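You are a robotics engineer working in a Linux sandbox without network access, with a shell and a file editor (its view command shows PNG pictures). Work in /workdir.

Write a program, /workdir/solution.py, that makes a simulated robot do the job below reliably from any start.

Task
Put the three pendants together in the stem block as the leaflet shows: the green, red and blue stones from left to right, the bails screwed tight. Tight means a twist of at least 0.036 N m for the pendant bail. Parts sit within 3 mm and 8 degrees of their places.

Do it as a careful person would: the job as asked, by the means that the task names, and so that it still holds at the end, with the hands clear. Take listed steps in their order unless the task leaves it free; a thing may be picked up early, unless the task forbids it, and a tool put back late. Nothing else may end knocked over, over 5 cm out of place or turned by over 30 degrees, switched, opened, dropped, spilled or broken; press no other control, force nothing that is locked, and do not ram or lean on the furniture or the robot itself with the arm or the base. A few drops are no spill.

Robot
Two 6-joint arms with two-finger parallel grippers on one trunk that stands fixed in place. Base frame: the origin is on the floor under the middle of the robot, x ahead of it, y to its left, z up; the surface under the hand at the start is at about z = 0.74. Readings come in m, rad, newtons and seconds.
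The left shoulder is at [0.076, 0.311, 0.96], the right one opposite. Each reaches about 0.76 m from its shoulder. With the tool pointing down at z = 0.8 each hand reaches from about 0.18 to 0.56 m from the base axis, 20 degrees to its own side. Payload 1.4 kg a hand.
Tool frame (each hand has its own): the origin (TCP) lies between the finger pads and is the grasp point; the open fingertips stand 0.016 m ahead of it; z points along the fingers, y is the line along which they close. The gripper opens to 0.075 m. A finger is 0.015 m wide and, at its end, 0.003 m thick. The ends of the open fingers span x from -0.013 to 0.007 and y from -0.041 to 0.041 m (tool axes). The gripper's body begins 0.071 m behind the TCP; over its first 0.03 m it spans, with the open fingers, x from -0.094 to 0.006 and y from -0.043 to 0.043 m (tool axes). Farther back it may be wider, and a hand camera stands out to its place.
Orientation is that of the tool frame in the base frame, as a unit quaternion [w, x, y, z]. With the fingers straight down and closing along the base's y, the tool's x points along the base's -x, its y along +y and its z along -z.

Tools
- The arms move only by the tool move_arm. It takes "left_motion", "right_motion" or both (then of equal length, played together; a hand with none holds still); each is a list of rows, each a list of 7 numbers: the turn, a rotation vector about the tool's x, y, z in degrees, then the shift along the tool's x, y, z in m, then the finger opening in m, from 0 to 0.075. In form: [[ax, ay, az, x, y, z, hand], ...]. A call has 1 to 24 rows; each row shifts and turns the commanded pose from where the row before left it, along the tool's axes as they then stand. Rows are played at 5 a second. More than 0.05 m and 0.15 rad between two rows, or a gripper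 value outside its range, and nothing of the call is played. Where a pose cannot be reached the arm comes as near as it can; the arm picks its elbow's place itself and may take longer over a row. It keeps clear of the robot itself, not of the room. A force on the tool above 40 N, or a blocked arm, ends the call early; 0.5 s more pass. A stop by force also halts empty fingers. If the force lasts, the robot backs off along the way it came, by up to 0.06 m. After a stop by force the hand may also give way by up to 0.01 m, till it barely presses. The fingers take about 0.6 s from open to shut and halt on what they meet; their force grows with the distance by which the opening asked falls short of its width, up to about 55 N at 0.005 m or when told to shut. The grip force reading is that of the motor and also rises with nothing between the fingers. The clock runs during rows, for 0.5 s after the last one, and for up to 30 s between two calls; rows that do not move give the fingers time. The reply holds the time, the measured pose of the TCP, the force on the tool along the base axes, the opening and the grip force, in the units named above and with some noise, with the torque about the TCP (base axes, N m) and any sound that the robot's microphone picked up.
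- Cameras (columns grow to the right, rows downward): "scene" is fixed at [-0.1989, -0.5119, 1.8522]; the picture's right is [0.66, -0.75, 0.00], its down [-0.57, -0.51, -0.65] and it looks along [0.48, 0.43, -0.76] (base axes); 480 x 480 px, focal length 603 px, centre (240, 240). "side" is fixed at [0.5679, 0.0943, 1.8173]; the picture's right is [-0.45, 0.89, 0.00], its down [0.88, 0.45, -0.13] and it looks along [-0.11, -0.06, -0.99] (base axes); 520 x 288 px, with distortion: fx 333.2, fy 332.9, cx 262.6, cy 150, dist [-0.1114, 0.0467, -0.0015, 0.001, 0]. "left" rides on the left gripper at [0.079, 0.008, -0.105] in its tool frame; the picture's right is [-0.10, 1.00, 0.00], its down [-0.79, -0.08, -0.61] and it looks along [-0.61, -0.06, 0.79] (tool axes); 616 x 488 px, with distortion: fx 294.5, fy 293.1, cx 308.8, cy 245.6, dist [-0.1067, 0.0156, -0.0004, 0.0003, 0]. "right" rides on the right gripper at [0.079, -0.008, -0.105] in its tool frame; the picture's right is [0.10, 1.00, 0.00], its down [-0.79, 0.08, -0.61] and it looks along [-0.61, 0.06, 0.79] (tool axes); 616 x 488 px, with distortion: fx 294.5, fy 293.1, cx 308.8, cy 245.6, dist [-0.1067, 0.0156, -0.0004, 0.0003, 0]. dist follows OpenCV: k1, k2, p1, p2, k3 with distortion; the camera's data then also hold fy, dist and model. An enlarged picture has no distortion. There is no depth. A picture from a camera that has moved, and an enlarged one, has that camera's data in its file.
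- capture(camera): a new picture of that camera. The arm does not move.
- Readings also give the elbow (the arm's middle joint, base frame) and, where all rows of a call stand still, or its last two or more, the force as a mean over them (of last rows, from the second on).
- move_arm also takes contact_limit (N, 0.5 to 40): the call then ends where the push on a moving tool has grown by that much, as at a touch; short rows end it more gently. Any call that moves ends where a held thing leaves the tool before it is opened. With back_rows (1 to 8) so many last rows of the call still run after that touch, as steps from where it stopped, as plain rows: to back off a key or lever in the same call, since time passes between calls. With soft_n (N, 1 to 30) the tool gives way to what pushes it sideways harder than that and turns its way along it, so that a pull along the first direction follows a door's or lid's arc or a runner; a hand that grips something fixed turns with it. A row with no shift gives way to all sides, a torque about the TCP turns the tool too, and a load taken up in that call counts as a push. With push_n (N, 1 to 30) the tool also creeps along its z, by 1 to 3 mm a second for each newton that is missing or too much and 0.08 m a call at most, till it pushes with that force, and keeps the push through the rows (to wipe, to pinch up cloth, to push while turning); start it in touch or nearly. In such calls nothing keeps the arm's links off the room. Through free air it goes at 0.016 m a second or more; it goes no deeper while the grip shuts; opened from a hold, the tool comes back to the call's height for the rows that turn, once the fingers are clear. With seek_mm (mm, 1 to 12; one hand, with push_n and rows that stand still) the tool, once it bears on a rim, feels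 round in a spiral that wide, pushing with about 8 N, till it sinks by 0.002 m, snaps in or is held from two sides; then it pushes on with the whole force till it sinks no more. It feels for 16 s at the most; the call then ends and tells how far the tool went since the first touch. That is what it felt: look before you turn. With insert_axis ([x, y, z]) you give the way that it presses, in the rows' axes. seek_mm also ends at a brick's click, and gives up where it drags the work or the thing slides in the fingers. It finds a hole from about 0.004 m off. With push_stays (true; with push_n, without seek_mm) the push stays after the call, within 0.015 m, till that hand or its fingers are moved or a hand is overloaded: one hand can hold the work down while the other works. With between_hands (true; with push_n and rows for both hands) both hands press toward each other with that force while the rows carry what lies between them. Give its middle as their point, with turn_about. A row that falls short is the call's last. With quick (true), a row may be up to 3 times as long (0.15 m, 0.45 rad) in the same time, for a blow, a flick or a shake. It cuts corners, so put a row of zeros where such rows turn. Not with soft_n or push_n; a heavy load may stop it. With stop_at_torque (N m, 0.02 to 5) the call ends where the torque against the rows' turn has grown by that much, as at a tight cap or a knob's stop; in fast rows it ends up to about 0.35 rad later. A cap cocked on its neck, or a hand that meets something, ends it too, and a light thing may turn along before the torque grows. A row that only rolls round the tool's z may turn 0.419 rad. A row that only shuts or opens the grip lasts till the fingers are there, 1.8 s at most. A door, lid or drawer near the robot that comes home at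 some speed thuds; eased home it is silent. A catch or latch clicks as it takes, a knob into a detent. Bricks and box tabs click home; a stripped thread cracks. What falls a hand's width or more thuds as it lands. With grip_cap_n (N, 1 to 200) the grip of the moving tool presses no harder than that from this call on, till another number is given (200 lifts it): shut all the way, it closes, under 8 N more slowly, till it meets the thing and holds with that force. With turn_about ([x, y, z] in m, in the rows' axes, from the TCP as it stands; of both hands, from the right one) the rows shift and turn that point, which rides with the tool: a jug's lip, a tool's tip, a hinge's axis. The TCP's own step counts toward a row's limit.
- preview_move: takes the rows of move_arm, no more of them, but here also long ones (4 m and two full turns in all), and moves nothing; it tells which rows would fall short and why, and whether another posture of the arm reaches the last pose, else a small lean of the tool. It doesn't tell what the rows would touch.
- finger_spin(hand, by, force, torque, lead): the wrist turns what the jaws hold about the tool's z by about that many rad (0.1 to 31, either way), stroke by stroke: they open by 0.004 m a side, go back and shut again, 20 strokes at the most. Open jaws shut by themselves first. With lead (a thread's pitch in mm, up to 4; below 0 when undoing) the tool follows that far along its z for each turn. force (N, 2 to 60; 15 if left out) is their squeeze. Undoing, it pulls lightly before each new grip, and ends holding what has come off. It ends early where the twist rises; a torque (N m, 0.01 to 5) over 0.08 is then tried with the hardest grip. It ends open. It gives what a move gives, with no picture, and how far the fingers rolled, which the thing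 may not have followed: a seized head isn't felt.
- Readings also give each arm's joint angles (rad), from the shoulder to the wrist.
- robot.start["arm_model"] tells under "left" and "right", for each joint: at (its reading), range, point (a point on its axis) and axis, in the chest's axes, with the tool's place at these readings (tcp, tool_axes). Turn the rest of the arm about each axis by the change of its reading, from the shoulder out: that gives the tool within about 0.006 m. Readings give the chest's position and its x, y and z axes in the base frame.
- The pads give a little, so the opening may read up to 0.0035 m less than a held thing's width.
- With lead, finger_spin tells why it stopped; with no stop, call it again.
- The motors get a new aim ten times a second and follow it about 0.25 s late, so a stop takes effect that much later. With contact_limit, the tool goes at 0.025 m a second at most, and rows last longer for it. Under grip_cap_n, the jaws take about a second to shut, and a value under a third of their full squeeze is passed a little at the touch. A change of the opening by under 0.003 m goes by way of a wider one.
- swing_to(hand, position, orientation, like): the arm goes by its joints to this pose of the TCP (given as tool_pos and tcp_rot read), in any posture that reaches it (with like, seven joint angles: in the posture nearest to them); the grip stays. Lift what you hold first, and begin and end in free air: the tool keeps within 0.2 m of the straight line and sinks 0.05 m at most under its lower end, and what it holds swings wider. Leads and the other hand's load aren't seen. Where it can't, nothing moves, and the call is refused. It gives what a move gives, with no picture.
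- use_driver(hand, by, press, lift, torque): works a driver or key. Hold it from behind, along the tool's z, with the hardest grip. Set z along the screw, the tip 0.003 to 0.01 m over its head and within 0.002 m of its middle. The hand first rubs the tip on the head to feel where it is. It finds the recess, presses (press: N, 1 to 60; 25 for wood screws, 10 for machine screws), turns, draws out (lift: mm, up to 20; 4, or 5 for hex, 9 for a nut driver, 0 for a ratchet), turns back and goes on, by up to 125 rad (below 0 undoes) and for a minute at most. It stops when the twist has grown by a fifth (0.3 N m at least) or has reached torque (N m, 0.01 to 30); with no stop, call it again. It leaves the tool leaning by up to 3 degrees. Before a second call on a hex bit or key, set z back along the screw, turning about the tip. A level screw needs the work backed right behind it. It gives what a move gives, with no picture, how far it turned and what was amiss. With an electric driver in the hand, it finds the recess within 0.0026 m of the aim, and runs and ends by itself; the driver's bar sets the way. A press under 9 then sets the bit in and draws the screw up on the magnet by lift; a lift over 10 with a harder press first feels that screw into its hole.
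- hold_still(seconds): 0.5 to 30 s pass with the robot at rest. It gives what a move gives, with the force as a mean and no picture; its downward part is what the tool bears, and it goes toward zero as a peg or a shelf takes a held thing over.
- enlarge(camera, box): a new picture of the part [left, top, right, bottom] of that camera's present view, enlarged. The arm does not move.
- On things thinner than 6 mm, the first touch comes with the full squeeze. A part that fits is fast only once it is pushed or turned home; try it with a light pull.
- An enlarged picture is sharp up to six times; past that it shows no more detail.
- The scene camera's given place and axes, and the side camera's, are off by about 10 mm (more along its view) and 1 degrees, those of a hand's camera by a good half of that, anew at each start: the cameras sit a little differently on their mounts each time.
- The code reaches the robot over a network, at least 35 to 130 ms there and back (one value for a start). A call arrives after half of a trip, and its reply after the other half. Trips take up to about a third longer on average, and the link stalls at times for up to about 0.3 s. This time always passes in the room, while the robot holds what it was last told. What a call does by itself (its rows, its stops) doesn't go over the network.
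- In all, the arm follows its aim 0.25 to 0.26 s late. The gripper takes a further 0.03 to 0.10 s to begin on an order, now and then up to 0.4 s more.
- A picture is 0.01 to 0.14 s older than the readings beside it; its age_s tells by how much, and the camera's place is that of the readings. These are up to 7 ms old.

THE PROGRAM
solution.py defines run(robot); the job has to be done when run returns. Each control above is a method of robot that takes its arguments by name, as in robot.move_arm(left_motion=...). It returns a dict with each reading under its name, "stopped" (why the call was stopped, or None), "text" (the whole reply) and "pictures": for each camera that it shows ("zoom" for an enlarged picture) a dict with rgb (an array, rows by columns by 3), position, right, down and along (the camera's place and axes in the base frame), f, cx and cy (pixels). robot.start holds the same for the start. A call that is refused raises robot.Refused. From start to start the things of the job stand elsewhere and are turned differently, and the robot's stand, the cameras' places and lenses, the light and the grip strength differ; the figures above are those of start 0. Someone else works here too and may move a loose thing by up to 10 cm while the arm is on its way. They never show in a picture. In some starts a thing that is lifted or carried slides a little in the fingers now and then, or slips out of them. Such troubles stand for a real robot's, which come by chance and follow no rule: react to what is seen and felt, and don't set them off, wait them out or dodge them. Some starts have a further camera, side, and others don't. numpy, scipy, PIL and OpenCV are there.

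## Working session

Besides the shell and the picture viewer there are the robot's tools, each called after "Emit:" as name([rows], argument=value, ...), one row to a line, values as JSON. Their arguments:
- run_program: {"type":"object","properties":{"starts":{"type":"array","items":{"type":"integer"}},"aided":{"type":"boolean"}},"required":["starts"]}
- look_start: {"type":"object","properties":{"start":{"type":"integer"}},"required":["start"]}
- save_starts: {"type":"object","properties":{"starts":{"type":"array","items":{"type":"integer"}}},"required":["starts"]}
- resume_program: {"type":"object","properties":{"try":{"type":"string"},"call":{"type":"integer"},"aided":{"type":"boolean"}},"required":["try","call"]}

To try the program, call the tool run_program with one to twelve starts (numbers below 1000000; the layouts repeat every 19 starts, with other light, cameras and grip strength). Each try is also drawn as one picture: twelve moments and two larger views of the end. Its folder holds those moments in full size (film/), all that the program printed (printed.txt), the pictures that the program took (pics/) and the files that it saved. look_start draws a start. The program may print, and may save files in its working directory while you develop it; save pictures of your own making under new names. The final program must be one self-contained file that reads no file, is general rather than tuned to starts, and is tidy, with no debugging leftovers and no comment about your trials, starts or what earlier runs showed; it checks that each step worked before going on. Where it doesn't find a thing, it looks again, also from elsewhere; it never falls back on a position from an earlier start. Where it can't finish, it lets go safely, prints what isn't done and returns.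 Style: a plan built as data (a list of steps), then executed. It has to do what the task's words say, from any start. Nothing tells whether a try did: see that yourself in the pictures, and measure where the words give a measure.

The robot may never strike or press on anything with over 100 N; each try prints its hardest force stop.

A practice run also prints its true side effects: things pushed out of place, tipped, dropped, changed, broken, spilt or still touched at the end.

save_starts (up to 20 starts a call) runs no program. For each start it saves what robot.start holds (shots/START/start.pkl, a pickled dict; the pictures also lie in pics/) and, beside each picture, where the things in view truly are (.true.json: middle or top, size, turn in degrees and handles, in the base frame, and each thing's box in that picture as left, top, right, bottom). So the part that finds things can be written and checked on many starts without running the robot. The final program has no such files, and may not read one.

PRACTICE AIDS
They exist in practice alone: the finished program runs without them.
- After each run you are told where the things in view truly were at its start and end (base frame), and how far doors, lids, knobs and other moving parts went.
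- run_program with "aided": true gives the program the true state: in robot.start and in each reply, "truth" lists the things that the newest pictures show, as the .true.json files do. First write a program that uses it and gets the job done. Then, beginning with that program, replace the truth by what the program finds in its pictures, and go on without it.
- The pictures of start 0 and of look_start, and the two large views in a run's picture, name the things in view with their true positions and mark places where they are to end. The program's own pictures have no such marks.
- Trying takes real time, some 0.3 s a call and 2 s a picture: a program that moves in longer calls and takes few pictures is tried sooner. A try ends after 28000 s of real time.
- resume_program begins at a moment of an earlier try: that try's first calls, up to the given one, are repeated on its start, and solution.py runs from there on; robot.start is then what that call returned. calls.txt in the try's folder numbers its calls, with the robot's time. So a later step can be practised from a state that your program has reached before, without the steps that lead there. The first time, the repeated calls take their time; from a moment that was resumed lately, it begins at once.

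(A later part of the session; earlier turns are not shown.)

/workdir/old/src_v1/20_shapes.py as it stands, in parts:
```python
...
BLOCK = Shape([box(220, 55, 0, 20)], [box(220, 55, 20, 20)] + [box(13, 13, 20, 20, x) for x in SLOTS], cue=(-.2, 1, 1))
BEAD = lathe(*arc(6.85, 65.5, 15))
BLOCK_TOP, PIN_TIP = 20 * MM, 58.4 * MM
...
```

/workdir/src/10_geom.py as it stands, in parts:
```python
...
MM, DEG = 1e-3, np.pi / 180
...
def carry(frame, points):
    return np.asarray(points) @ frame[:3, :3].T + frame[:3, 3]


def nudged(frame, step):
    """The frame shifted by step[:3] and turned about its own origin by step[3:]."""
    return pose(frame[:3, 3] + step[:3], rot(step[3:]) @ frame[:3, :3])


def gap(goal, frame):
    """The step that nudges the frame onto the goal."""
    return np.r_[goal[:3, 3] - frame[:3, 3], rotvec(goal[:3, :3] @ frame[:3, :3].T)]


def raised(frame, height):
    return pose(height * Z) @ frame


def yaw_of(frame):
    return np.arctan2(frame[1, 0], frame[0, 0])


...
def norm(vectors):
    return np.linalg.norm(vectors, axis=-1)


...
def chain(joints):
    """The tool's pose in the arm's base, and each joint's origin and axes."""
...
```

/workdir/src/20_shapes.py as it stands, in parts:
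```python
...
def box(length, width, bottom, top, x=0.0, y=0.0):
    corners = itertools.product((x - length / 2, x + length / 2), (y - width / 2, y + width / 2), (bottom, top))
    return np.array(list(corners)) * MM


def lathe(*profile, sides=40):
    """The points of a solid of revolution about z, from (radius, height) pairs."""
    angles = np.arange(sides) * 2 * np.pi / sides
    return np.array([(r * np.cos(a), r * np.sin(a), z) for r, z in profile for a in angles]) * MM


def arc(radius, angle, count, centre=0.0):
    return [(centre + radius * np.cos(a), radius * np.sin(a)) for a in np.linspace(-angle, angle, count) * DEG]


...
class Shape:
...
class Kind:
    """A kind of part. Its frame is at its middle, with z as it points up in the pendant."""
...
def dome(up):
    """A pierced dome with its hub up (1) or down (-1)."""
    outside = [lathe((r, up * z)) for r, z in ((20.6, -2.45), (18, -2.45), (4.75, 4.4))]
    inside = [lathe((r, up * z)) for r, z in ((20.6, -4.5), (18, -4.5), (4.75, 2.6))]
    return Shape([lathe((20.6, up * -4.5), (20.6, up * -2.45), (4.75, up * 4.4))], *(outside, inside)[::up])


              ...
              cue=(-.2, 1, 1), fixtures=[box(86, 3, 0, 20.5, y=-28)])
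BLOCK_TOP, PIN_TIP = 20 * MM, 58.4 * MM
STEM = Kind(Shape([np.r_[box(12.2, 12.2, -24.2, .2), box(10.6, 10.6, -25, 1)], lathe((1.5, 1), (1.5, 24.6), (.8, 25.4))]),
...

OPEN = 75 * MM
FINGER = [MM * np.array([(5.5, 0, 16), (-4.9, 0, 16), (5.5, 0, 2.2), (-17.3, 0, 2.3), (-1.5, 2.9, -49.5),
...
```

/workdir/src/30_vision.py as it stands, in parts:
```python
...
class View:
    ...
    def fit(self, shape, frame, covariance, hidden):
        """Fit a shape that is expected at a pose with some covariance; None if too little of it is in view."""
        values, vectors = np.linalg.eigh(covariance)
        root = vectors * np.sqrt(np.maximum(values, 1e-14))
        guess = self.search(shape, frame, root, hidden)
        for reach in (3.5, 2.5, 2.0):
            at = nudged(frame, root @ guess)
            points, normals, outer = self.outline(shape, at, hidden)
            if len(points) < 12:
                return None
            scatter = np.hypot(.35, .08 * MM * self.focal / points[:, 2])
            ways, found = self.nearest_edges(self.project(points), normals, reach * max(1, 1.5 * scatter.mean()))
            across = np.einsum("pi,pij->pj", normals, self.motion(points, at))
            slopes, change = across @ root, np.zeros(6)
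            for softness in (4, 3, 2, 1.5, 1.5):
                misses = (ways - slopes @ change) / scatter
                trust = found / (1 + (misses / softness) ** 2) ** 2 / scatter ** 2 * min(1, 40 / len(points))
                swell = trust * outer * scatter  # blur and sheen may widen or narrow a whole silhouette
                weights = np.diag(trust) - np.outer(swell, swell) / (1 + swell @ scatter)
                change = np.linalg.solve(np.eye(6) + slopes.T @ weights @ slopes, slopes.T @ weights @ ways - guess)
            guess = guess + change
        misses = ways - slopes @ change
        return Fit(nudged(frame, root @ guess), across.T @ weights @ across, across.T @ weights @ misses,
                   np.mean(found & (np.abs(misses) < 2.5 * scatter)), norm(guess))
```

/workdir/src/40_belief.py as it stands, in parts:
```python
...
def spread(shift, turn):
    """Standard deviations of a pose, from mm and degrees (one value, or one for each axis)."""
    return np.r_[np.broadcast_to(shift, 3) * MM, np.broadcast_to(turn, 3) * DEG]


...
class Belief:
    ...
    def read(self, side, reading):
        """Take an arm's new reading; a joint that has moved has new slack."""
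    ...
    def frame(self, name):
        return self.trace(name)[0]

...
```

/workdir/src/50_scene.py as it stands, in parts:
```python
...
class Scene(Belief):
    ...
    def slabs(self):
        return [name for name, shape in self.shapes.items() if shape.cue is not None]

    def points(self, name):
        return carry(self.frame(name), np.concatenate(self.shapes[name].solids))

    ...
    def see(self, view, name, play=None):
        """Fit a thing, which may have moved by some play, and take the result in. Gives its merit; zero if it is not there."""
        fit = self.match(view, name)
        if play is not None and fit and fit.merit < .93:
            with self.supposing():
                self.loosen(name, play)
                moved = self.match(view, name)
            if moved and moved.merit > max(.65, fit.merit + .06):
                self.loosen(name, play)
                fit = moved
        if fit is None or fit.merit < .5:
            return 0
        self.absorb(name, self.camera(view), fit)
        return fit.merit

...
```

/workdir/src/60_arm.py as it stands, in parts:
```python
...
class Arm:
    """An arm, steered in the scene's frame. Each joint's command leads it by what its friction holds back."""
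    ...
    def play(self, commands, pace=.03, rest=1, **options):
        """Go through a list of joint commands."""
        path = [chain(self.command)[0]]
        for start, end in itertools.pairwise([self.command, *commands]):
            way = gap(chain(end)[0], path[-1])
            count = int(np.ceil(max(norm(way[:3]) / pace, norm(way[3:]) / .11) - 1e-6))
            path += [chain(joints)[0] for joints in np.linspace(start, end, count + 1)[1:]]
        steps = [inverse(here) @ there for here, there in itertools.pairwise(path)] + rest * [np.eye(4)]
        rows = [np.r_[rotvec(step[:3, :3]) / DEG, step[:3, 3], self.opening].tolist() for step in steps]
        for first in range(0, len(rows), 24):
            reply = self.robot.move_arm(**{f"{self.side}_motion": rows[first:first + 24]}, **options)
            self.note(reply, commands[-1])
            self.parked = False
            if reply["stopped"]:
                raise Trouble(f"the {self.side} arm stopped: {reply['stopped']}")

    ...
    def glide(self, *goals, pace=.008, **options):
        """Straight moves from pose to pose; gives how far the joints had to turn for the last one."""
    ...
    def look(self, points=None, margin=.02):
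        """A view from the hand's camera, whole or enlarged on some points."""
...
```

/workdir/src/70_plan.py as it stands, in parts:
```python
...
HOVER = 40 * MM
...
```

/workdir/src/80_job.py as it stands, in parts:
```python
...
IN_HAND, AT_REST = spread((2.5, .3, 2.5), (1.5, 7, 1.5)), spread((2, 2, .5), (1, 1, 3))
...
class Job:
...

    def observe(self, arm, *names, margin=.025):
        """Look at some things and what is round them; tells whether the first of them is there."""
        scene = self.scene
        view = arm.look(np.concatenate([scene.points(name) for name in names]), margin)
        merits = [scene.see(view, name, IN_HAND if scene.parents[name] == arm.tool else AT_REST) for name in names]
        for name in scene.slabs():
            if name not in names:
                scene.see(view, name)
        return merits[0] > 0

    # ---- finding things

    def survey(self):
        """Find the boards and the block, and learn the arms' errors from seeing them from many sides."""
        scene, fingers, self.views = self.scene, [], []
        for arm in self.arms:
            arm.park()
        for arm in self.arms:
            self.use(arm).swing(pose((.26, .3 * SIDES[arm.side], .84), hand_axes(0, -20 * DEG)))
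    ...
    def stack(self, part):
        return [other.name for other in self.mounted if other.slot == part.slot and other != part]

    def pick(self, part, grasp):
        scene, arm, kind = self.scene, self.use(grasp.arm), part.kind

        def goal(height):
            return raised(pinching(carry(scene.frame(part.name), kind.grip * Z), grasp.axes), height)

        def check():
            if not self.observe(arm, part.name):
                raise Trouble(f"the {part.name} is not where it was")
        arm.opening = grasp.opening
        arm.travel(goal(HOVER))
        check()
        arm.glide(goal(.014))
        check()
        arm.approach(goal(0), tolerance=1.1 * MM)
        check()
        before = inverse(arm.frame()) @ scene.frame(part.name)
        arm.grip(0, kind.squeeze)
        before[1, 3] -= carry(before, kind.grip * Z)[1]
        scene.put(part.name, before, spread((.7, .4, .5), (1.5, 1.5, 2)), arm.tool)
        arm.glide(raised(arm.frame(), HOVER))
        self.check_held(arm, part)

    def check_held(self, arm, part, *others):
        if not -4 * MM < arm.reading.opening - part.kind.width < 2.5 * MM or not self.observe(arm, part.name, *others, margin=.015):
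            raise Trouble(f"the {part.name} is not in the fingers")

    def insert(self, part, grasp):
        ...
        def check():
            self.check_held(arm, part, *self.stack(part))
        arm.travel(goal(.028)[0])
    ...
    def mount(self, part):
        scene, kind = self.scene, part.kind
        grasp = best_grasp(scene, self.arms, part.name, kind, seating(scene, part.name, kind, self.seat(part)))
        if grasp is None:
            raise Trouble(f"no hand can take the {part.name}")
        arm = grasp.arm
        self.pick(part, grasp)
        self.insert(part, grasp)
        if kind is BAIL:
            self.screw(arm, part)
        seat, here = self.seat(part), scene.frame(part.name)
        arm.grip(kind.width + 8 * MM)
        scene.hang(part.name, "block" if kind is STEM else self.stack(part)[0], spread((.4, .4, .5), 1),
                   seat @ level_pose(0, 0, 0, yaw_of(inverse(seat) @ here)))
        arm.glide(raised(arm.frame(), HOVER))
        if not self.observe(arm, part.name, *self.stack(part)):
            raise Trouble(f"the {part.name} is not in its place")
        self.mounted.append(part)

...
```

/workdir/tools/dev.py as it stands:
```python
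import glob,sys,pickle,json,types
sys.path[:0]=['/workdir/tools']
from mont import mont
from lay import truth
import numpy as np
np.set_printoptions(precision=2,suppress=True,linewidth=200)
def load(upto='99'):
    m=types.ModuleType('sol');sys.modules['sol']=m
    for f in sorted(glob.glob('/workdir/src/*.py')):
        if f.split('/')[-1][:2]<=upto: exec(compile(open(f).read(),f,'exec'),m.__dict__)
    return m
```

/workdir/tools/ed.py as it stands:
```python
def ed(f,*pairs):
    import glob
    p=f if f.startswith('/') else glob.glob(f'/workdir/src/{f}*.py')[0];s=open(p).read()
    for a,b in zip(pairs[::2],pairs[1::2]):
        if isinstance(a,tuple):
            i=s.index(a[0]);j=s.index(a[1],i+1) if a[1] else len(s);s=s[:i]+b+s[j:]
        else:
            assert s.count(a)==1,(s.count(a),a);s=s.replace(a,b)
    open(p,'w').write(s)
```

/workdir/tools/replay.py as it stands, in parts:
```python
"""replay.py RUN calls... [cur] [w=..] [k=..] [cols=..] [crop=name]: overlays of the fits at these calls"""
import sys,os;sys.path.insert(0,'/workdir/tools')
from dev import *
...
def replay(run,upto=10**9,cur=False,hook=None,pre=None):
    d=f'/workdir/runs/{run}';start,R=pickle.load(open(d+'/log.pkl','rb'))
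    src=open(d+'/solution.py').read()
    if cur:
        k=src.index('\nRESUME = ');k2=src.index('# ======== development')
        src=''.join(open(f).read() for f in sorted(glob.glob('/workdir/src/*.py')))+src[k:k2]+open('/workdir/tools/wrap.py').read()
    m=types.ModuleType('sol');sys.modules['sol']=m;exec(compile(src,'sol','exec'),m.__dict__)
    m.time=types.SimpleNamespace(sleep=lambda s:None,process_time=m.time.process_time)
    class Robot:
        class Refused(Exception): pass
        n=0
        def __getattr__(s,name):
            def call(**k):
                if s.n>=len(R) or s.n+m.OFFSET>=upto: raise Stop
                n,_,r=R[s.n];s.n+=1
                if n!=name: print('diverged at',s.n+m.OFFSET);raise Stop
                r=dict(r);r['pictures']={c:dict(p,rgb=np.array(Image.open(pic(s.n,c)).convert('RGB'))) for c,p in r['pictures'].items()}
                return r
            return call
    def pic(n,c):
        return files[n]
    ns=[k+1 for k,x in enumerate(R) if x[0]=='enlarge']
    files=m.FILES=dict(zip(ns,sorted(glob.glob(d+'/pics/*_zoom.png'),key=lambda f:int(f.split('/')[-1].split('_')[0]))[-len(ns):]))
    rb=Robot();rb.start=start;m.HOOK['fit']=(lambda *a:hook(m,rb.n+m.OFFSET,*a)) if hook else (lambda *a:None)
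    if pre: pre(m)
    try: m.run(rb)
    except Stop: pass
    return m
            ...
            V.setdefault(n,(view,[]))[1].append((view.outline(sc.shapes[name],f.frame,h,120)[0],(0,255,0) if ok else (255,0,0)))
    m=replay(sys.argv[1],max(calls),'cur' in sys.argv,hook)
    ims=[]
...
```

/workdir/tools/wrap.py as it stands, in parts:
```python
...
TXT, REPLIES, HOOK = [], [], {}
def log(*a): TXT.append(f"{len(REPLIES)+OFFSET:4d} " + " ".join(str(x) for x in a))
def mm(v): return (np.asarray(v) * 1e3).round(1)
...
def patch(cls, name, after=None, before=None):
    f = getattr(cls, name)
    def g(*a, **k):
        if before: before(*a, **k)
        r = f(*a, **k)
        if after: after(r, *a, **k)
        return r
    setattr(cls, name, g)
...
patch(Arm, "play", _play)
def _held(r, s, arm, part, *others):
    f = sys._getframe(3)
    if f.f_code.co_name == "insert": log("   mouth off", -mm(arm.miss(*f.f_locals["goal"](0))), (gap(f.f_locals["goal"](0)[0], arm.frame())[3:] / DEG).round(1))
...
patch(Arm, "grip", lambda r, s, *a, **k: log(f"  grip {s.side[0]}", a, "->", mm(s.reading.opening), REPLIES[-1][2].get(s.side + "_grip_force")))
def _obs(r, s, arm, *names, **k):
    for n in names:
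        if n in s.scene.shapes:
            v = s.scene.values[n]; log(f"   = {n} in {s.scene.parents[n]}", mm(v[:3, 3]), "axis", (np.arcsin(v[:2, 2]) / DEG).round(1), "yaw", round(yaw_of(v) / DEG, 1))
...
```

View /workdir/tmp/m.png

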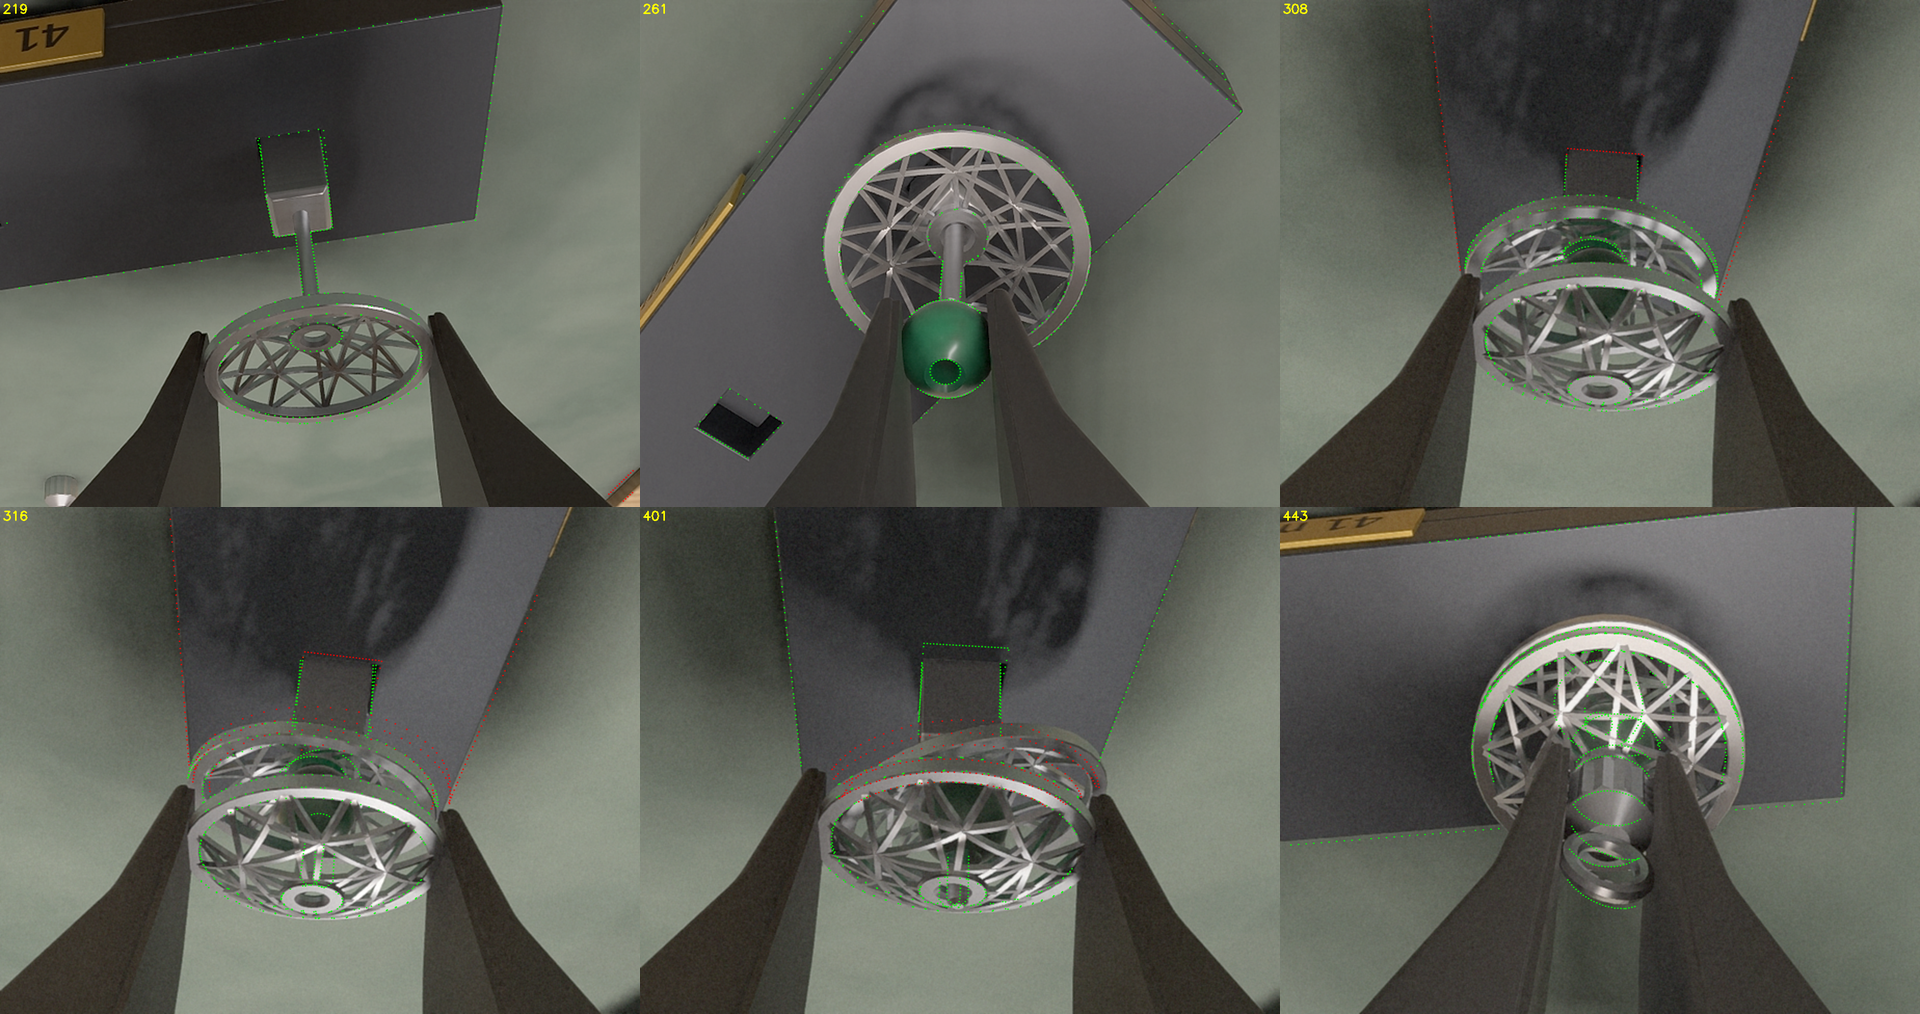

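```bash
cd /workdir && python - <<'E'
import sys;sys.path.insert(0,'/workdir/tools')
from ed import ed
ed('20',
('BEAD = lathe' if 'BEAD = lathe' in open('/workdir/src/20_shapes.py').read() else 'BLOCK_TOP, PIN_TIP','OPEN = 75'),
'''BLOCK_TOP, PIN_TIP = 20 * MM, 59 * MM
STEM = Kind(Shape([np.r_[box(9, 9, -25, -25), box(12, 12, -23.5, -.8), box(10.4, 10.4, .5, .5)],
                   lathe((1.45, .5), (1.45, 24.2), (.8, 25))]),
            *np.array([12, -5, -25, 34, 0]) * MM, 40, ((25, 0, 0), (6, 90, 0)), (150, 650))
LOWER_DOME = Kind(dome(-1), *np.array([40, 3.2, -4.5, 39, 2]) * MM, 15, ((4.5, 0, 0), (4.5, 180, 0)), (300, 1600))
STONE = Kind(Shape([lathe(*arc(6.8, 65, 15))], [lathe((2, 5.4))], [lathe((2, -5.4))]),
             *np.array([13, 0, -6.2, 43, 5]) * MM, 20, ((6.3, 0, 0),), (60, 260))
UPPER_DOME = Kind(dome(1), *np.array([40, -2.5, 2.6, 48, 2.5]) * MM, 15, LOWER_DOME.rests, LOWER_DOME.area)
BAIL = Kind(Shape([lathe((5.8, -12), (6.4, -11.4), (6.4, -3.3), (3, .3)),
                   lathe(*arc(1.15, 90, 5, centre=5), sides=24)[:, [0, 2, 1]] + 6.1 * MM * Z],
                  [lathe((6.3, -3.3))], [lathe((5.8, -12)), lathe((2.7, -12))]),
            *np.array([12, -6, -12, 64.5, 3.5]) * MM, 20, ((12, 0, 0), (6.2, 90, 25), (6.2, 90, 90), (6.2, 90, 155)), (70, 700))

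''',
'''    return Shape([lathe((20.6, up * -4.5), (20.6, up * -2.45), (4.75, up * 4.4))], *(outside, inside)[::up])''',
'''    profile = [(r, up * z) for r, z in ((20.6, -4.5), (20.6, -2.45), (14, 1), (10, 2.7), (4.75, 4.4))]
    return Shape([lathe(*profile)], *(outside, inside)[::up])''')
ed('30',
'''                swell = trust * outer * scatter  # blur and sheen may widen or narrow a whole silhouette
                weights = np.diag(trust) - np.outer(swell, swell) / (1 + swell @ scatter)
''','''                weights = np.diag(trust)
                for swell in (2.5 * scatter * outer, 2.5 * scatter * ~outer):  # blur and sheen widen or narrow whole outlines
                    weights -= np.outer(trust * swell, trust * swell) / (1 + trust @ swell ** 2)
''')
ed('50','max(.65, fit.merit + .06)','max(.7, fit.merit + .1)','fit.merit < .93','fit.merit < .87')
ed('60',
'''            way = gap(chain(end)[0], path[-1])
            count = int(np.ceil(max(norm(way[:3]) / pace, norm(way[3:]) / .11) - 1e-6))
''','''            middle = chain((start + end) / 2)[0]
            ways = 2 * np.array([gap(middle, path[-1]), gap(chain(end)[0], middle)])
            count = int(np.ceil(max(*norm(ways[:, :3]) / pace, *norm(ways[:, 3:]) / .11) - 1e-6))
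''')
ed('80',
('    def observe(self','    # ---- finding'),
'''    def observe(self, arm, name, *landmarks, margin=.025):
        """Look at a thing and what is round it; tells whether it is there."""
        scene = self.scene
        view = arm.look(np.concatenate([scene.points(thing) for thing in (name, *landmarks)]), margin)
        merit = scene.see(view, name, IN_HAND if scene.parents[name] == arm.tool else AT_REST)
        for other in (*landmarks, *scene.slabs()):
            if other != name:
                scene.see(view, other)
        return merit > 0

''',
'''    def pick(self''','''    def landmarks(self, part):
        """What shows best where a part's pin is."""
        below = [other for other in self.mounted if other.slot == part.slot and other != part and other.kind is not STONE]
        return [other.name for other in below[-1:]]

    def pick(self''',
'''self.check_held(arm, part, *self.stack(part))''','''self.check_held(arm, part, *self.landmarks(part))''',
'''if not self.observe(arm, part.name, *self.stack(part)):''','''if not self.observe(arm, part.name, *self.landmarks(part)):''',
'''spread((.4, .4, .5), 1),''','''spread((.3, .3, .25), (.3, .3, 2.5)),''',
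'''*others, margin=.015)''','''*others)''',
'''        arm.glide(raised(arm.frame(), HOVER))
        self.check_held''','''        arm.glide(raised(arm.frame(), HOVER))
        self.check_held''',
'''        before[1, 3] -= carry(before, kind.grip * Z)[1]
''','''        if kind is STEM:
            face = max((*before[:3, :2].T, *-before[:3, :2].T), key=lambda normal: normal[1])
            before = nudged(before, np.r_[0, 0, 0, np.cross(face, Y)])
        before[1, 3] -= carry(before, kind.grip * Z)[1]
''',
'''spread((.7, .4, .5), (1.5, 1.5, 2)), arm.tool)''','''spread((.7, .4, .5), (1, 1.5, 1)), arm.tool)''')
ed('/workdir/tools/wrap.py',
'''def _obs(r, s, arm, *names, **k):
    for n in names:''','''def _put(r, s, name, v, dev, parent=None):
    if isinstance(name, str) and isinstance(parent, tuple): log(f"   = {name} before", mm(v[:3, 3]), "axis", (np.arcsin(v[:2, 2]) / DEG).round(1), "yaw", round(yaw_of(v) / DEG, 1))
patch(Belief, "put", _put)
def _obs(r, s, arm, *names, **k):
    for n in names[:1]:''')
ed('/workdir/tools/replay.py',
'''    m.time=types''','''    if cur=='flex':
        if not os.path.exists(d+'/cmds.pkl'):
            C={}
            def rec(m0): m0.patch(m0.Arm,'note',lambda r,s,*a:C.__setitem__(len(m0.REPLIES),(s.side,s.command.copy())))
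            replay(run,pre=rec);pickle.dump(C,open(d+'/cmds.pkl','wb'));sys.modules['sol']=m
        C=pickle.load(open(d+'/cmds.pkl','rb'));ARMS={};_note=m.Arm.note
        def note(s,reply,command=None):
            ARMS[s.side]=s;ks=[k for k in C if 0<k<=rb.n and C[k][0]==s.side]
            _note(s,reply,C[max(ks)][1] if ks else command)
        m.Arm.note=note
    m.time=types''',
'''                n,_,r=R[s.n];s.n+=1
                if n!=name: print''','''                if cur=='flex':
                    while name=='enlarge' and s.n<len(R) and R[s.n][0]!='enlarge':
                        s.n+=1
                        if s.n in C: ARMS[C[s.n][0]].note(R[s.n-1][2])
                    if s.n>=len(R): raise Stop
                    m.OFFSET=0
                    if name!='enlarge' and R[s.n][0]=='enlarge':
                        del m.REPLIES[s.n-1:];return [x[2] for x in R[:s.n] if x[0]!='enlarge'][-1]
                    m.REPLIES[:]=R[:s.n];name_=R[s.n][0]
                else: name_=name
                n,_,r=R[s.n];s.n+=1
                if n!=name_: print''',
''''cur' in sys.argv,hook)''',''''flex' if 'flex' in sys.argv else 'cur' in sys.argv,hook)''',
'''+open('/workdir/tools/wrap.py').read()
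''','''+open('/workdir/tools/wrap.py').read()+src[src.index('print(l[:110])')+15:]
''')
E
cat > tools/flex.py <<'E'
import sys;sys.path.insert(0,'/workdir/tools')
from replay import *
os.chdir('/workdir/tmp')
m=replay(sys.argv[1],int(sys.argv[2]) if len(sys.argv)>2 else 10**9,'flex')
os.makedirs('/workdir/runs/flex',exist_ok=True);open('/workdir/runs/flex/log.txt','w').write('\n'.join(m.TXT)+'\n')
E
time python tools/flex.py 018_start13 ; tools/lg flex 98 460 "board:|glide|travel|sink" | head -70
```

```text
Stopped, since the left bail does not go in. Not done: fit the left bail; take the hands away
Stopped, since the left bail is not in its place. Not done: fit the left bail; take the hands away
 98 fit block: sup 0.80 sur 0.7 d [-1.1 1.8 0.1] [-0.1 -0. 0.2] 
 98 fit block: sup 0.80 sur 1.3 d [-1.1 2.6 0.8] [-0.3 -0.1 0.2] 
 98 = block in None [317.3 35.1 740.] axis [0. 0.] yaw -81.8
 98 STEP 3 fit the left stem t 153.4
 100 fit left stem: sup 0.80 sur 0.7 d [0.3 0.6 0.1] [-0. 0. -0.6] 
 100 fit left stem: sup 0.80 sur 0.4 d [0.5 0.6 -0.1] [-0. 0.1 -0.7] 
 100 = left stem in left board [-70.1 65.9 34.1] axis [0. 0.1] yaw -0.7
 102 fit left stem: sup 0.98 sur 0.6 d [0.2 -0.1 -0.2] [-0. 0. -0.] 
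 102 = left stem in left board [-70.2 66.1 34.1] axis [0. 0.1] yaw -0.7
 106 fit left stem: sup 0.97 sur 1.6 d [0.4 -1.1 -0.] [-0. 0.1 -0.1] 
 106 = left stem in left board [-70.2 66.1 34.1] axis [0. 0.2] yaw -0.7
 107 grip l (0, 40) -> 11.1 33.0
 107 = left stem before [-0.9 0. 7.] axis [-24.9 0.] yaw -90.0
 109 fit left stem: sup 0.97 sur 2.8 d [1.4 -0.1 1.] [-0.5 -1.5 0.3] 
 109 = left stem in ('left', 'tool') [-2.6 -0.1 6.7] axis [-23.4 0.5] yaw -90.5
 115 SHOW left stem 0
 117 SHOW left stem 45
 121 fit left stem: sup 0.94 sur 0.8 d [0. -0. -0.] [0. -0.1 0.3] 
 121 fit block: sup 0.53 sur 1.8 d [1.1 -1. 0.4] [-0.1 -0.1 -0.1] REJ
 121 = left stem in ('left', 'tool') [-2.6 -0. 6.8] axis [-23.5 0.4] yaw -90.7
 121 mouth off [-0.4 3.5 28.2] [-4.2 -0.6 -0.9]
 123 fit left stem: sup 0.92 sur 0.4 d [0. -0. -0.] [0. -0. -0.] 
 123 fit block: sup 0.59 sur 2.3 d [0.8 -1.3 0.3] [-0. -0.1 -0.2] 
 123 = left stem in ('left', 'tool') [-2.7 -0. 6.8] axis [-23.5 0.4] yaw -90.7
 123 mouth off [0. 1.9 11.6] [-5.2 -0.7 -0.5]
 126 fit left stem: sup 0.88 sur 0.4 d [0. -0. -0.] [0. -0. -0.] 
 126 fit block: sup 0.53 sur 0.9 d [0.5 -0.2 0.2] [-0. -0.1 0.] 
 126 = left stem in ('left', 'tool') [-2.7 -0. 6.8] axis [-23.5 0.4] yaw -90.7
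 126 mouth off [-0.9 2.1 2.5] [-5.7 -1. -0.4]
 134 fit left stem: sup 0.89 sur 0.7 d [0. -0. -0.] [0. -0. -0.] 
 134 fit block: sup 0.52 sur 0.6 d [0.1 -0.3 0.2] [-0. -0. -0.] 
 134 = left stem in ('left', 'tool') [-2.7 -0. 6.8] axis [-23.5 0.3] yaw -90.6
 134 mouth off [0.1 1.9 -1.4] [-6. -1.3 -0.3]
 137 fit left stem: sup 0.93 sur 0.4 d [-0. 0. 0.] [0. -0. -0.] 
 137 fit block: sup 0.62 sur 0.7 d [0.2 0.1 -0.] [0. -0. -0.] 
 137 = left stem in ('left', 'tool') [-2.7 -0. 6.8] axis [-23.5 0.3] yaw -90.6
 137 mouth off [1. 1.8 11.4] [-5.9 -0.6 -0.5]
 139 fit left stem: sup 0.89 sur 0.2 d [-0. 0. 0.] [0. 0. -0.] 
 139 fit block: sup 0.58 sur 1.2 d [0.3 -0.5 0.3] [-0.1 -0.1 -0.1] 
 139 = left stem in ('left', 'tool') [-2.7 -0. 6.8] axis [-23.6 0.3] yaw -90.6
 139 mouth off [-0.1 2.4 2.9] [-6.1 -0.4 -0.5]
 143 fit left stem: sup 0.83 sur 0.6 d [0. -0.1 -0.] [0.1 0. -0.] 
 143 fit left stem: sup 0.85 sur 0.3 d [0. -0.1 -0.1] [0.1 -0.1 -0.4] 
 143 fit block: sup 0.51 sur 1.2 d [-0.4 0.3 -0.1] [-0. 0.1 0.] REJ
 143 = left stem in ('left', 'tool') [-2.7 -0. 6.8] axis [-23.6 0.3] yaw -90.5
 143 mouth off [0.4 0.4 -1.7] [-6.4 -0.4 -0.4]
 146 fit left stem: sup 0.97 sur 0.2 d [-0. 0. 0.] [-0. -0. -0.] 
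 146 fit block: sup 0.55 sur 1.3 d [0.8 0.2 0.2] [-0. -0.1 0.1] 
 146 = left stem in ('left', 'tool') [-2.7 -0. 6.8] axis [-23.6 0.3] yaw -90.5
 146 mouth off [-1.3 1. 10.4] [-6.2 -0.6 -0.3]
 149 fit left stem: sup 0.92 sur 0.3 d [0. -0. -0.] [0. -0. -0.] 
 149 fit block: sup 0.58 sur 2.0 d [-0.5 -0.5 0.2] [-0. 0. -0.1] 
 149 = left stem in ('left', 'tool') [-2.7 -0. 6.8] axis [-23.6 0.3] yaw -90.5
 149 mouth off [0.3 0.8 2.7] [-6. -0.5 -0.5]
 155 fit left stem: sup 0.88 sur 0.4 d [0. -0. -0.] [0. -0. -0.] 
 155 fit block: sup 0.57 sur 0.9 d [-0.4 0.2 -0.2] [0. 0.1 0.] 
 155 = left stem in ('left', 'tool') [-2.7 -0. 6.8] axis [-23.6 0.3] yaw -90.5
 155 mouth off [1. -0.5 -2.1] [-5.8 -0.5 -0.6]
 158 fit left stem: sup 0.95 sur 0.1 d [-0. 0. 0.] [-0. -0. -0.] 
 158 fit block: sup 0.60 sur 0.9 d [0.5 -0.3 0.3] [-0. -0.1 -0.] 
 158 = left stem in ('left', 'tool') [-2.7 -0. 6.8] axis [-23.6 0.3] yaw -90.5
 158 mouth off [0.2 2.3 10.9] [-6.5 -0.5 -0.5]
 161 fit left stem: sup 0.92 sur 0.1 d [-0. 0. 0.] [-0. -0. -0.] 
 161 fit block: sup 0.71 sur 0.8 d [0.3 -0.2 0.2] [-0. -0.1 -0.] 
 161 = left stem in ('left', 'tool') [-2.7 -0. 6.8] axis [-23.6 0.3] yaw -90.5
 161 mouth off [-0.3 2.4 3.3] [-6.2 -0.2 -0.5]
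 165 fit left stem: sup 0.89 sur 0.4 d [0. -0. -0.] [0. -0. -0.] 
 165 fit block: sup 0.66 sur 1.4 d [0.2 0.3 -0.2] [0. -0. -0.] 
 165 = left stem in ('left', 'tool') [-2.7 -0. 6.8] axis [-23.6 0.3] yaw -90.4
 165 mouth off [-0.4 2.1 -1.5] [-6.4 -0.2 -0.6]
real	1m34.010s
user	2m47.011s
sys	0m0.417s
```

```bash
cd /workdir && python - <<'E'
import pickle,numpy as np
for run in ('018_start13','018_start7','013_start1'):
  st,R=pickle.load(open(f'runs/{run}/log.pkl','rb'))
  for i,(n,k,r) in enumerate(R):
    if 'grip_cap_n' in k:
        s='left' if 'left_motion' in k else 'right';j=i-1
        while R[j][0]=='enlarge': j-=1
        print(i+1,s,k[s+'_motion'][-1][-1],(1e3*(np.array(r[s+'_tool_pos'])-R[j][2][s+'_tool_pos'])).round(1),round(r['t']-R[j][2]['t'],1))
E
tools/lg flex 180 460 "board:|glide|travel|sink|SHOW" | awk '$1<277 || ($1>=285 && $1<=325) || $1>400' | cut -c1-105 | head -150
```

```text
85 left 0.0 [ 0.  -0.9 -0.2] 1.2
96 left 0.07 [ 0.2 -0.4 -0.1] 1.2
107 left 0.0 [ 0.2 -0.9 -1.5] 1.6
183 left 0.02 [ 0.2  0.3 -0.1] 1.4
197 left 0.0 [ 0.4 -0.6 -1.1] 2.2
228 left 0.048 [ 0.1  0.5 -0.8] 1.3
239 left 0.0 [-1.3 -0.5 -0.8] 2.0
274 left 0.021 [-0.6  0.3  1.8] 1.6
286 right 0.0 [-1.5 -0.8 -3.7] 2.2
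402 right 0.048 [-0.4 -0.9 -3.1] 1.6
413 right 0.0 [ 0.3 -0.4 -1.6] 1.8
87 left 0.0 [ 0.6 -1.2 -1.5] 1.2
104 left 0.07 [-0.2 -0.4  0. ] 1.2
113 left 0.0 [-1.4 -0.9 -3.6] 1.8
169 left 0.02 [-0.6  0.6 -0.6] 1.5
181 left 0.0 [-0.2 -0.2 -0.1] 2.3
208 left 0.048 [-0.5  0.7 -2.1] 1.5
218 left 0.0 [-0.6 -1.2 -0.8] 2.3
84 right 0.0 [-1.3  1.4  0.4] 1.4
104 right 0.07 [-0.1 -0.1  0. ] 1.1
125 left 0.0 [ 0.8 -0.1 -0.8] 2.1
169 left 0.02 [ 0.1 -0.1  1.3] 1.7
188 left 0.0 [-0.9  0.   0.7] 2.5
228 left 0.048 [-0.2  0.4 -0.6] 1.4
 182 fit left stem: sup 0.79 sur 0.2 d [0. -0. -0.] [0. 0. -0.] 
 182 fit left stem: sup 0.78 sur 0.1 d [0. 0. -0.] [0. -0.1 -0.1] 
 182 fit block: sup 0.56 sur 1.2 d [-0.2 -0.2 0.1] [-0. 0.1 0.1] 
 182 = left stem in ('left', 'tool') [-2.7 -0. 6.8] axis [-23.6 0.3] yaw -90.4
 182 mouth off [0.6 -1.7 -9.7] [-5.9 -1. -0.3]
 183 grip l (np.float64(0.02),) -> 20.1 0.0
 185 fit left stem: sup 1.00 sur 2.5 d [1.3 0.3 0.] [0.1 -0. -0.2] 
 185 fit block: sup 0.56 sur 1.2 d [0. 0.3 -0.2] [0. 0. 0.] 
 185 = left stem in block [-69.9 0.4 34.] axis [0.1 0.1] yaw -90.0
 185 STEP 6 fit the left lower dome t 297.8
 188 fit left lower dome: sup 0.92 sur 1.1 d [-0.1 1.3 0.1] [-0.1 -0.1 0.2] 
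 188 = left lower dome in left board [-70.2 0.4 25.6] axis [-0. -0.1] yaw 0.1
 190 fit left lower dome: sup 0.96 sur 0.3 d [-0. -0.1 -0.1] [0. -0. -0.] 
 190 = left lower dome in left board [-70.2 0.4 25.6] axis [-0. -0.1] yaw 0.0
 196 fit left lower dome: sup 0.95 sur 0.3 d [-0.1 -0.1 -0.1] [-0. 0. 0.] 
 196 = left lower dome in left board [-70.2 0.4 25.6] axis [-0. -0.1] yaw 0.1
 197 grip l (0, 15) -> 40.2 13.4
 197 = left lower dome before [2.5 -0. 14.1] axis [-26.2 0.3] yaw -75.8
 199 fit left lower dome: sup 0.87 sur 3.5 d [0.7 -0.2 0.7] [-3. -0.8 -0.1] 
 199 fit left lower dome: sup 0.91 sur 2.0 d [-0.6 -0.4 1.4] [-3.3 -0.6 0.1] 
 199 = left lower dome in ('left', 'tool') [2.5 -0.2 12.6] axis [-26.4 3.7] yaw -77.3
 211 fit left lower dome: sup 0.82 sur 0.6 d [0.2 0. -0.1] [-0. -0. 0.2] 
 211 fit left lower dome: sup 0.81 sur 0.5 d [0.6 -0. -0.4] [0.1 0.4 0.2] 
 211 fit left stem: sup 0.99 sur 1.6 d [0.8 0.7 0.2] [0.1 -0.1 -0.2] 
 211 fit block: sup 0.48 sur 1.6 d [-0.4 -0.2 0.] [0. 0. -0.1] REJ
 211 = left lower dome in ('left', 'tool') [2.4 -0.2 12.8] axis [-26.4 3.8] yaw -77.5
 211 mouth off [-0.4 -1.8 25.2] [-0.8 0.5 -45.1]
 213 fit left lower dome: sup 0.81 sur 0.2 d [-0. -0. 0.] [-0. -0. -0.1] 
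 213 fit left lower dome: sup 0.87 sur 0.1 d [0.1 0. -0.] [-0. -0.3 -0.1] 
 213 fit left stem: sup 0.98 sur 0.9 d [0.5 0.2 0.1] [0. -0.1 0.] 
 213 fit block: sup 0.59 sur 1.4 d [-0.1 0.1 -0.1] [0.1 0. -0.1] 
 213 = left lower dome in ('left', 'tool') [2.4 -0.2 12.7] axis [-26.4 3.8] yaw -77.5
 213 mouth off [0.9 -0.1 8.8] [-0.5 -0.6 -45.1]
 219 fit left lower dome: sup 0.79 sur 0.3 d [0. 0. -0.] [-0. -0. -0.] 
 219 fit left lower dome: sup 0.95 sur 0.1 d [0.1 0. 0.] [0.1 -0.5 0.1] 
 219 fit left stem: sup 0.98 sur 0.6 d [0.3 0. 0.1] [0. -0. -0.] 
 219 fit block: sup 0.58 sur 0.6 d [0.1 -0. -0.1] [0. 0. -0.] 
 219 = left lower dome in ('left', 'tool') [2.3 -0.2 12.7] axis [-25.8 3.8] yaw -77.5
 219 mouth off [1.8 0. 1.3] [-0.6 -1.2 -44.4]
 227 fit left lower dome: sup 0.92 sur 0.3 d [-0. 0. 0.] [0. 0. -0.] 
 227 fit left stem: sup 0.89 sur 1.5 d [0.5 0.1 0.3] [-0.1 -0.1 0.1] 
 227 fit block: sup 0.38 sur 1.0 d [-0.3 -0. -0.1] [0. 0. -0.] REJ
 227 = left lower dome in ('left', 'tool') [2.3 -0.2 12.7] axis [-25.8 3.8] yaw -77.5
 227 mouth off [1.2 0.3 -23.8] [-0.4 -1.2 -44.2]
 228 grip l (np.float64(0.048),) -> 48.1 0.1
 230 fit left lower dome: sup 0.94 sur 0.9 d [-0.1 -0.4 -0.1] [-0. -0.1 -0.1] 
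 230 fit left stem: sup 0.92 sur 1.5 d [-0.1 -0.3 -0.] [-0. -0. -0.1] 
 230 fit block: sup 0.32 sur 1.1 d [-0.2 -0. -0.1] [0. 0. -0.1] REJ
 230 = left lower dome in left stem [0. -0.2 5.] axis [0.1 0.] yaw 73.9
 230 STEP 9 fit the green stone t 386.8
 233 fit green stone: sup 1.00 sur 1.5 d [-0.2 1.2 0.] [0. 0.2 0.1] 
 233 = green stone in None [409.7 316.7 746.6] axis [0.3 0.2] yaw 0.0
 235 fit green stone: sup 0.98 sur 1.6 d [-0. 0.4 -0.] [0.1 0. 0.] 
 235 = green stone in None [409.7 316.7 746.7] axis [0.3 0.2] yaw 0.0
 238 fit green stone: sup 1.00 sur 1.3 d [-0.2 -0.5 -0.] [-0. 0. -0.] 
 238 = green stone in None [409.7 316.7 746.7] axis [0.3 0.1] yaw 0.0
 239 grip l (0, 20) -> 11.8 17.2
 239 = green stone before [0.7 0. 12.6] axis [-0.8 -0.3] yaw -180.0
 241 fit green stone: sup 0.97 sur 2.4 d [1.1 -0.1 0.5] [1.5 -0. -0.1] 
 241 = green stone in ('left', 'tool') [-0.4 -0.1 12.2] axis [-0.8 -1.7] yaw -179.9
 253 fit green stone: sup 0.96 sur 0.8 d [0. 0. 0.] [0.1 -0.3 -0.] 
 253 fit left lower dome: sup 0.96 sur 0.8 d [-0.3 -0.4 -0.] [-0. -0. -0.2] 
 253 fit block: sup 0.63 sur 1.3 d [-0.1 -0.1 -0.1] [-0. 0. 0.] 
 253 = green stone in ('left', 'tool') [-0.4 -0. 12.1] axis [-0.7 -2.] yaw -179.9
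 253 mouth off [0.2 -0.9 24.2] [0. -0.1 -0.1]
 255 fit green stone: sup 1.00 sur 0.6 d [-0. 0. 0.] [0.1 -0.2 -0.] 
 255 fit left lower dome: sup 0.91 sur 0.5 d [0.2 0.1 -0.1] [-0. -0. 0.] 
 255 fit block: sup 0.72 sur 1.0 d [-0.1 0. 0.] [-0. 0. -0.] 
 255 = green stone in ('left', 'tool') [-0.4 -0. 12.1] axis [-0.6 -2.2] yaw -179.9
 255 mouth off [1.2 -2.4 9.2] [0. -0.3 0.1]
 261 fit green stone: sup 0.99 sur 0.7 d [-0. 0. 0.] [-0. -0.1 0.] 
 261 fit left lower dome: sup 0.91 sur 1.3 d [0.5 -0.5 0.2] [-0.1 -0.1 -0.] 
 261 fit block: sup 0.55 sur 2.5 d [0.1 0.1 0.1] [-0. 0. 0.] REJ
 261 = green stone in ('left', 'tool') [-0.4 -0. 12.1] axis [-0.5 -2.2] yaw -179.9
 261 mouth off [1.1 -1.7 -0.1] [0. -0.2 0.3]
 263 fit green stone: sup 0.97 sur 0.6 d [-0. 0. 0.] [-0. -0.1 -0.] 
 263 fit left lower dome: sup 0.93 sur 1.6 d [0.2 0.3 -0.1] [0. -0.1 0.] 
 263 fit block: sup 0.61 sur 2.3 d [-0.1 0.1 -0.2] [0.1 -0. -0.1] 
 263 = green stone in ('left', 'tool') [-0.4 -0. 12.1] axis [-0.4 -2.3] yaw -179.8
 263 mouth off [1.1 -1.7 -0.3] [0.2 -0.1 0.2]
 266 fit green stone: sup 0.99 sur 0.2 d [-0. 0. 0.] [0. -0. 0.] 
 266 fit left lower dome: sup 0.91 sur 0.7 d [-0.1 -0.2 0.] [-0. -0. 0.] 
 266 fit block: sup 0.53 sur 3.3 d [0.1 0.2 -0.] [0. 0. 0.1] REJ
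 266 = green stone in ('left', 'tool') [-0.4 -0. 12.] axis [-0.4 -2.3] yaw -179.9
 266 mouth off [-0.4 -0.7 6.8] [0.1 -0.1 0.1]
 268 fit green stone: sup 0.96 sur 0.3 d [-0. 0. 0.] [0. -0.1 0.] 
 268 fit left lower dome: sup 0.91 sur 1.4 d [0.6 -0.1 0.1] [-0.1 -0.1 0.] 
 268 fit block: sup 0.64 sur 3.5 d [0.2 0.2 -0.2] [0.1 -0. 0.1] 
 268 = green stone in ('left', 'tool') [-0.3 -0. 12.] axis [-0.4 -2.4] yaw -179.9
 268 mouth off [0.5 -1.1 -0.] [0.2 -0.1 0.2]
 273 fit green stone: sup 0.98 sur 0.3 d [-0. 0. 0.] [0. -0. 0.] 
 273 fit left lower dome: sup 0.88 sur 0.9 d [0.2 -0. 0.1] [-0. 0.1 -0.] 
 273 fit block: sup 0.70 sur 1.8 d [0.1 -0.1 -0.3] [0. -0. -0.] 
 273 = green stone in ('left', 'tool') [-0.3 -0. 12.] axis [-0.4 -2.4] yaw -179.9
 273 mouth off [-0.3 -0.7 -21.3] [0.1 -0.1 0.2]
 274 grip l (np.float64(0.021),) -> 20.6 0.1
 276 fit green stone: sup 0.97 sur 0.4 d [-0.2 0. -0.1] [0. -0. 0.3] 
 276 fit left lower dome: sup 0.93 sur 0.6 d [0.1 -0.1 0.] [-0. -0. -0.1] 
 276 fit block: sup 0.70 sur 2.1 d [0. 0.1 -0.] [0. -0. -0.] 
 276 = green stone in left stem [0.2 -0.1 8.9] axis [0. 0.] yaw 135.1
 276 STEP 12 fit the left upper dome t 467.0
 285 fit left upper dome: sup 0.85 sur 1.4 d [0.6 -0.7 0.3] [-0. -0.1 -0.1] 
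 285 fit left upper dome: sup 0.85 sur 0.7 d [1. -0.6 0.] [0.1 -0.4 0.3] 
 285 = left upper dome in right board [-70.4 40.4 27.] axis [0.1 -0.2] yaw 0.2
 286 grip r (0, 15) -> 39.1 14.4
 286 = left upper dome before [0.2 0. 10.7] axis [-24.8 0.2] yaw -62.5
 288 fit left upper dome: sup 0.54 sur 3.5 d [1.4 0.6 1.6] [-0.4 1.4 0.] REJ
 288 fit left upper dome: sup 0.88 sur 1.8 d [1.2 0.5 4.3] [-0.1 -0.1 0.1] 
 288 = left upper dome in ('right', 'tool') [-2.8 0. 7.4] axis [-24.6 0.3] yaw -62.6
 300 fit left upper dome: sup 0.73 sur 0.3 d [-0. 0.1 -0.1] [0. 0. -0.2] 
 300 fit left upper dome: sup 0.75 sur 0.4 d [-0. 0.3 -0.3] [-1.4 -0.6 -0.] 
 300 fit left lower dome: sup 0.96 sur 1.7 d [-1.8 0.5 -0.1] [0. 0.1 0.1] 
 300 fit block: sup 0.56 sur 1.9 d [0.4 -0.2 0.] [-0.1 -0.1 0.2] 
 300 = left upper dome in ('right', 'tool') [-2.8 0. 7.4] axis [-24.6 0.3] yaw -62.4
 300 mouth off [-0.1 0. 27.9] [0.4 0.5 -44.5]
 302 fit left upper dome: sup 0.80 sur 0.3 d [-0. 0. -0.] [0. 0. -0.] 
 302 fit left upper dome: sup 0.73 sur 0.3 d [-0.1 0.3 -0.3] [-1.2 -0.4 0.] 
 302 fit left lower dome: sup 0.88 sur 3.8 d [1.3 -0.3 -0.5] [-0. 0. -0.1] 
 302 fit block: sup 0.66 sur 1.4 d [0.2 -0.1 -0.] [0. 0. 0.1] 
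 302 = left upper dome in ('right', 'tool') [-2.9 0. 7.5] axis [-24.6 0.3] yaw -62.4
 302 mouth off [-1.3 -2.4 10.5] [0.5 0.1 -44.5]
 308 fit left upper dome: sup 0.79 sur 0.3 d [0. -0. 0.] [-0. 0. -0.] 
 308 fit left upper dome: sup 0.76 sur 0.4 d [0. -0.4 0.1] [-1.6 0.2 0.3] 
 308 fit left lower dome: sup 0.84 sur 0.3 d [-0. -0.1 -0.] [-0. -0. -0.] 
 308 fit block: sup 0.63 sur 0.9 d [0.1 0. -0.] [0. -0. 0.1] 
 308 = left upper dome in ('right', 'tool') [-2.8 0. 7.5] axis [-24.6 0.3] yaw -62.4
 308 mouth off [-1.9 -1.4 2.5] [0.9 -0.6 -44.1]
 316 fit left upper dome: sup 0.76 sur 0.4 d [-0. 0. -0.] [0. 0. -0.1] 
 316 fit left upper dome: sup 0.67 sur 0.6 d [-0.2 1.1 -0.7] [-0.9 -0.5 0.] 
 316 fit left lower dome: sup 0.43 sur 3.6 d [1.9 1.2 1.6] [0.3 -0.2 -0.1] REJ
 316 fit block: sup 0.45 sur 1.6 d [-0.7 -0.8 -0.7] [-0.1 0.1 -0.] REJ
 316 = left upper dome in ('right', 'tool') [-2.9 0. 7.5] axis [-24.6 0.3] yaw -62.3
 316 mouth off [-0.1 1.7 0.2] [-1.2 1.8 -45.2]
 319 fit left upper dome: sup 0.79 sur 0.3 d [0. 0. -0.] [0. 0. -0.1] 
 319 fit left upper dome: sup 0.70 sur 0.4 d [-0.1 0.4 -0.4] [-1.8 -0.4 0.3] 
 319 fit left lower dome: sup 0.87 sur 0.8 d [-0.6 0.4 0.1] [0. 0. 0.1] 
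 319 fit block: sup 0.53 sur 0.3 d [-0. 0. -0.] [-0. 0. -0.] 
 319 = left upper dome in ('right', 'tool') [-2.9 0. 7.5] axis [-24.6 0.3] yaw -62.2
 319 mouth off [-1.7 -3.5 8.1] [-0.4 0.8 -44.7]
 324 fit left upper dome: sup 0.78 sur 0.2 d [0. -0. 0.] [0. 0. 0.] 
 324 fit left upper dome: sup 0.71 sur 0.4 d [-0.1 0.6 -0.4] [-1.2 -0.5 -0.] 
 324 fit left lower dome: sup 0.85 sur 0.6 d [-0.2 -0.2 -0.2] [-0.1 0. -0.] 
 324 fit block: sup 0.55 sur 0.2 d [0. 0. -0.] [-0. -0. 0.] 
 324 = left upper dome in ('right', 'tool') [-2.9 0. 7.5] axis [-24.5 0.3] yaw -62.2
 324 mouth off [-1.2 -3.1 2.7] [-1.9 0.2 -45.3]
 401 fit left upper dome: sup 0.79 sur 0.2 d [0. -0. 0.] [-0. 0. 0.] 
 401 fit left upper dome: sup 0.75 sur 0.4 d [0.2 -0.5 0.2] [-1.8 -0.3 0.] 
 401 fit left lower dome: sup 0.32 sur 0.9 d [-0.2 0.3 0.2] [0. -0. 0.] REJ
 401 fit block: sup 0.59 sur 1.1 d [0.4 -0. -0.] [0. -0. -0.] 
 401 = left upper dome in ('right', 'tool') [-2.8 0. 7.4] axis [-24.5 0.2] yaw -62.1
```

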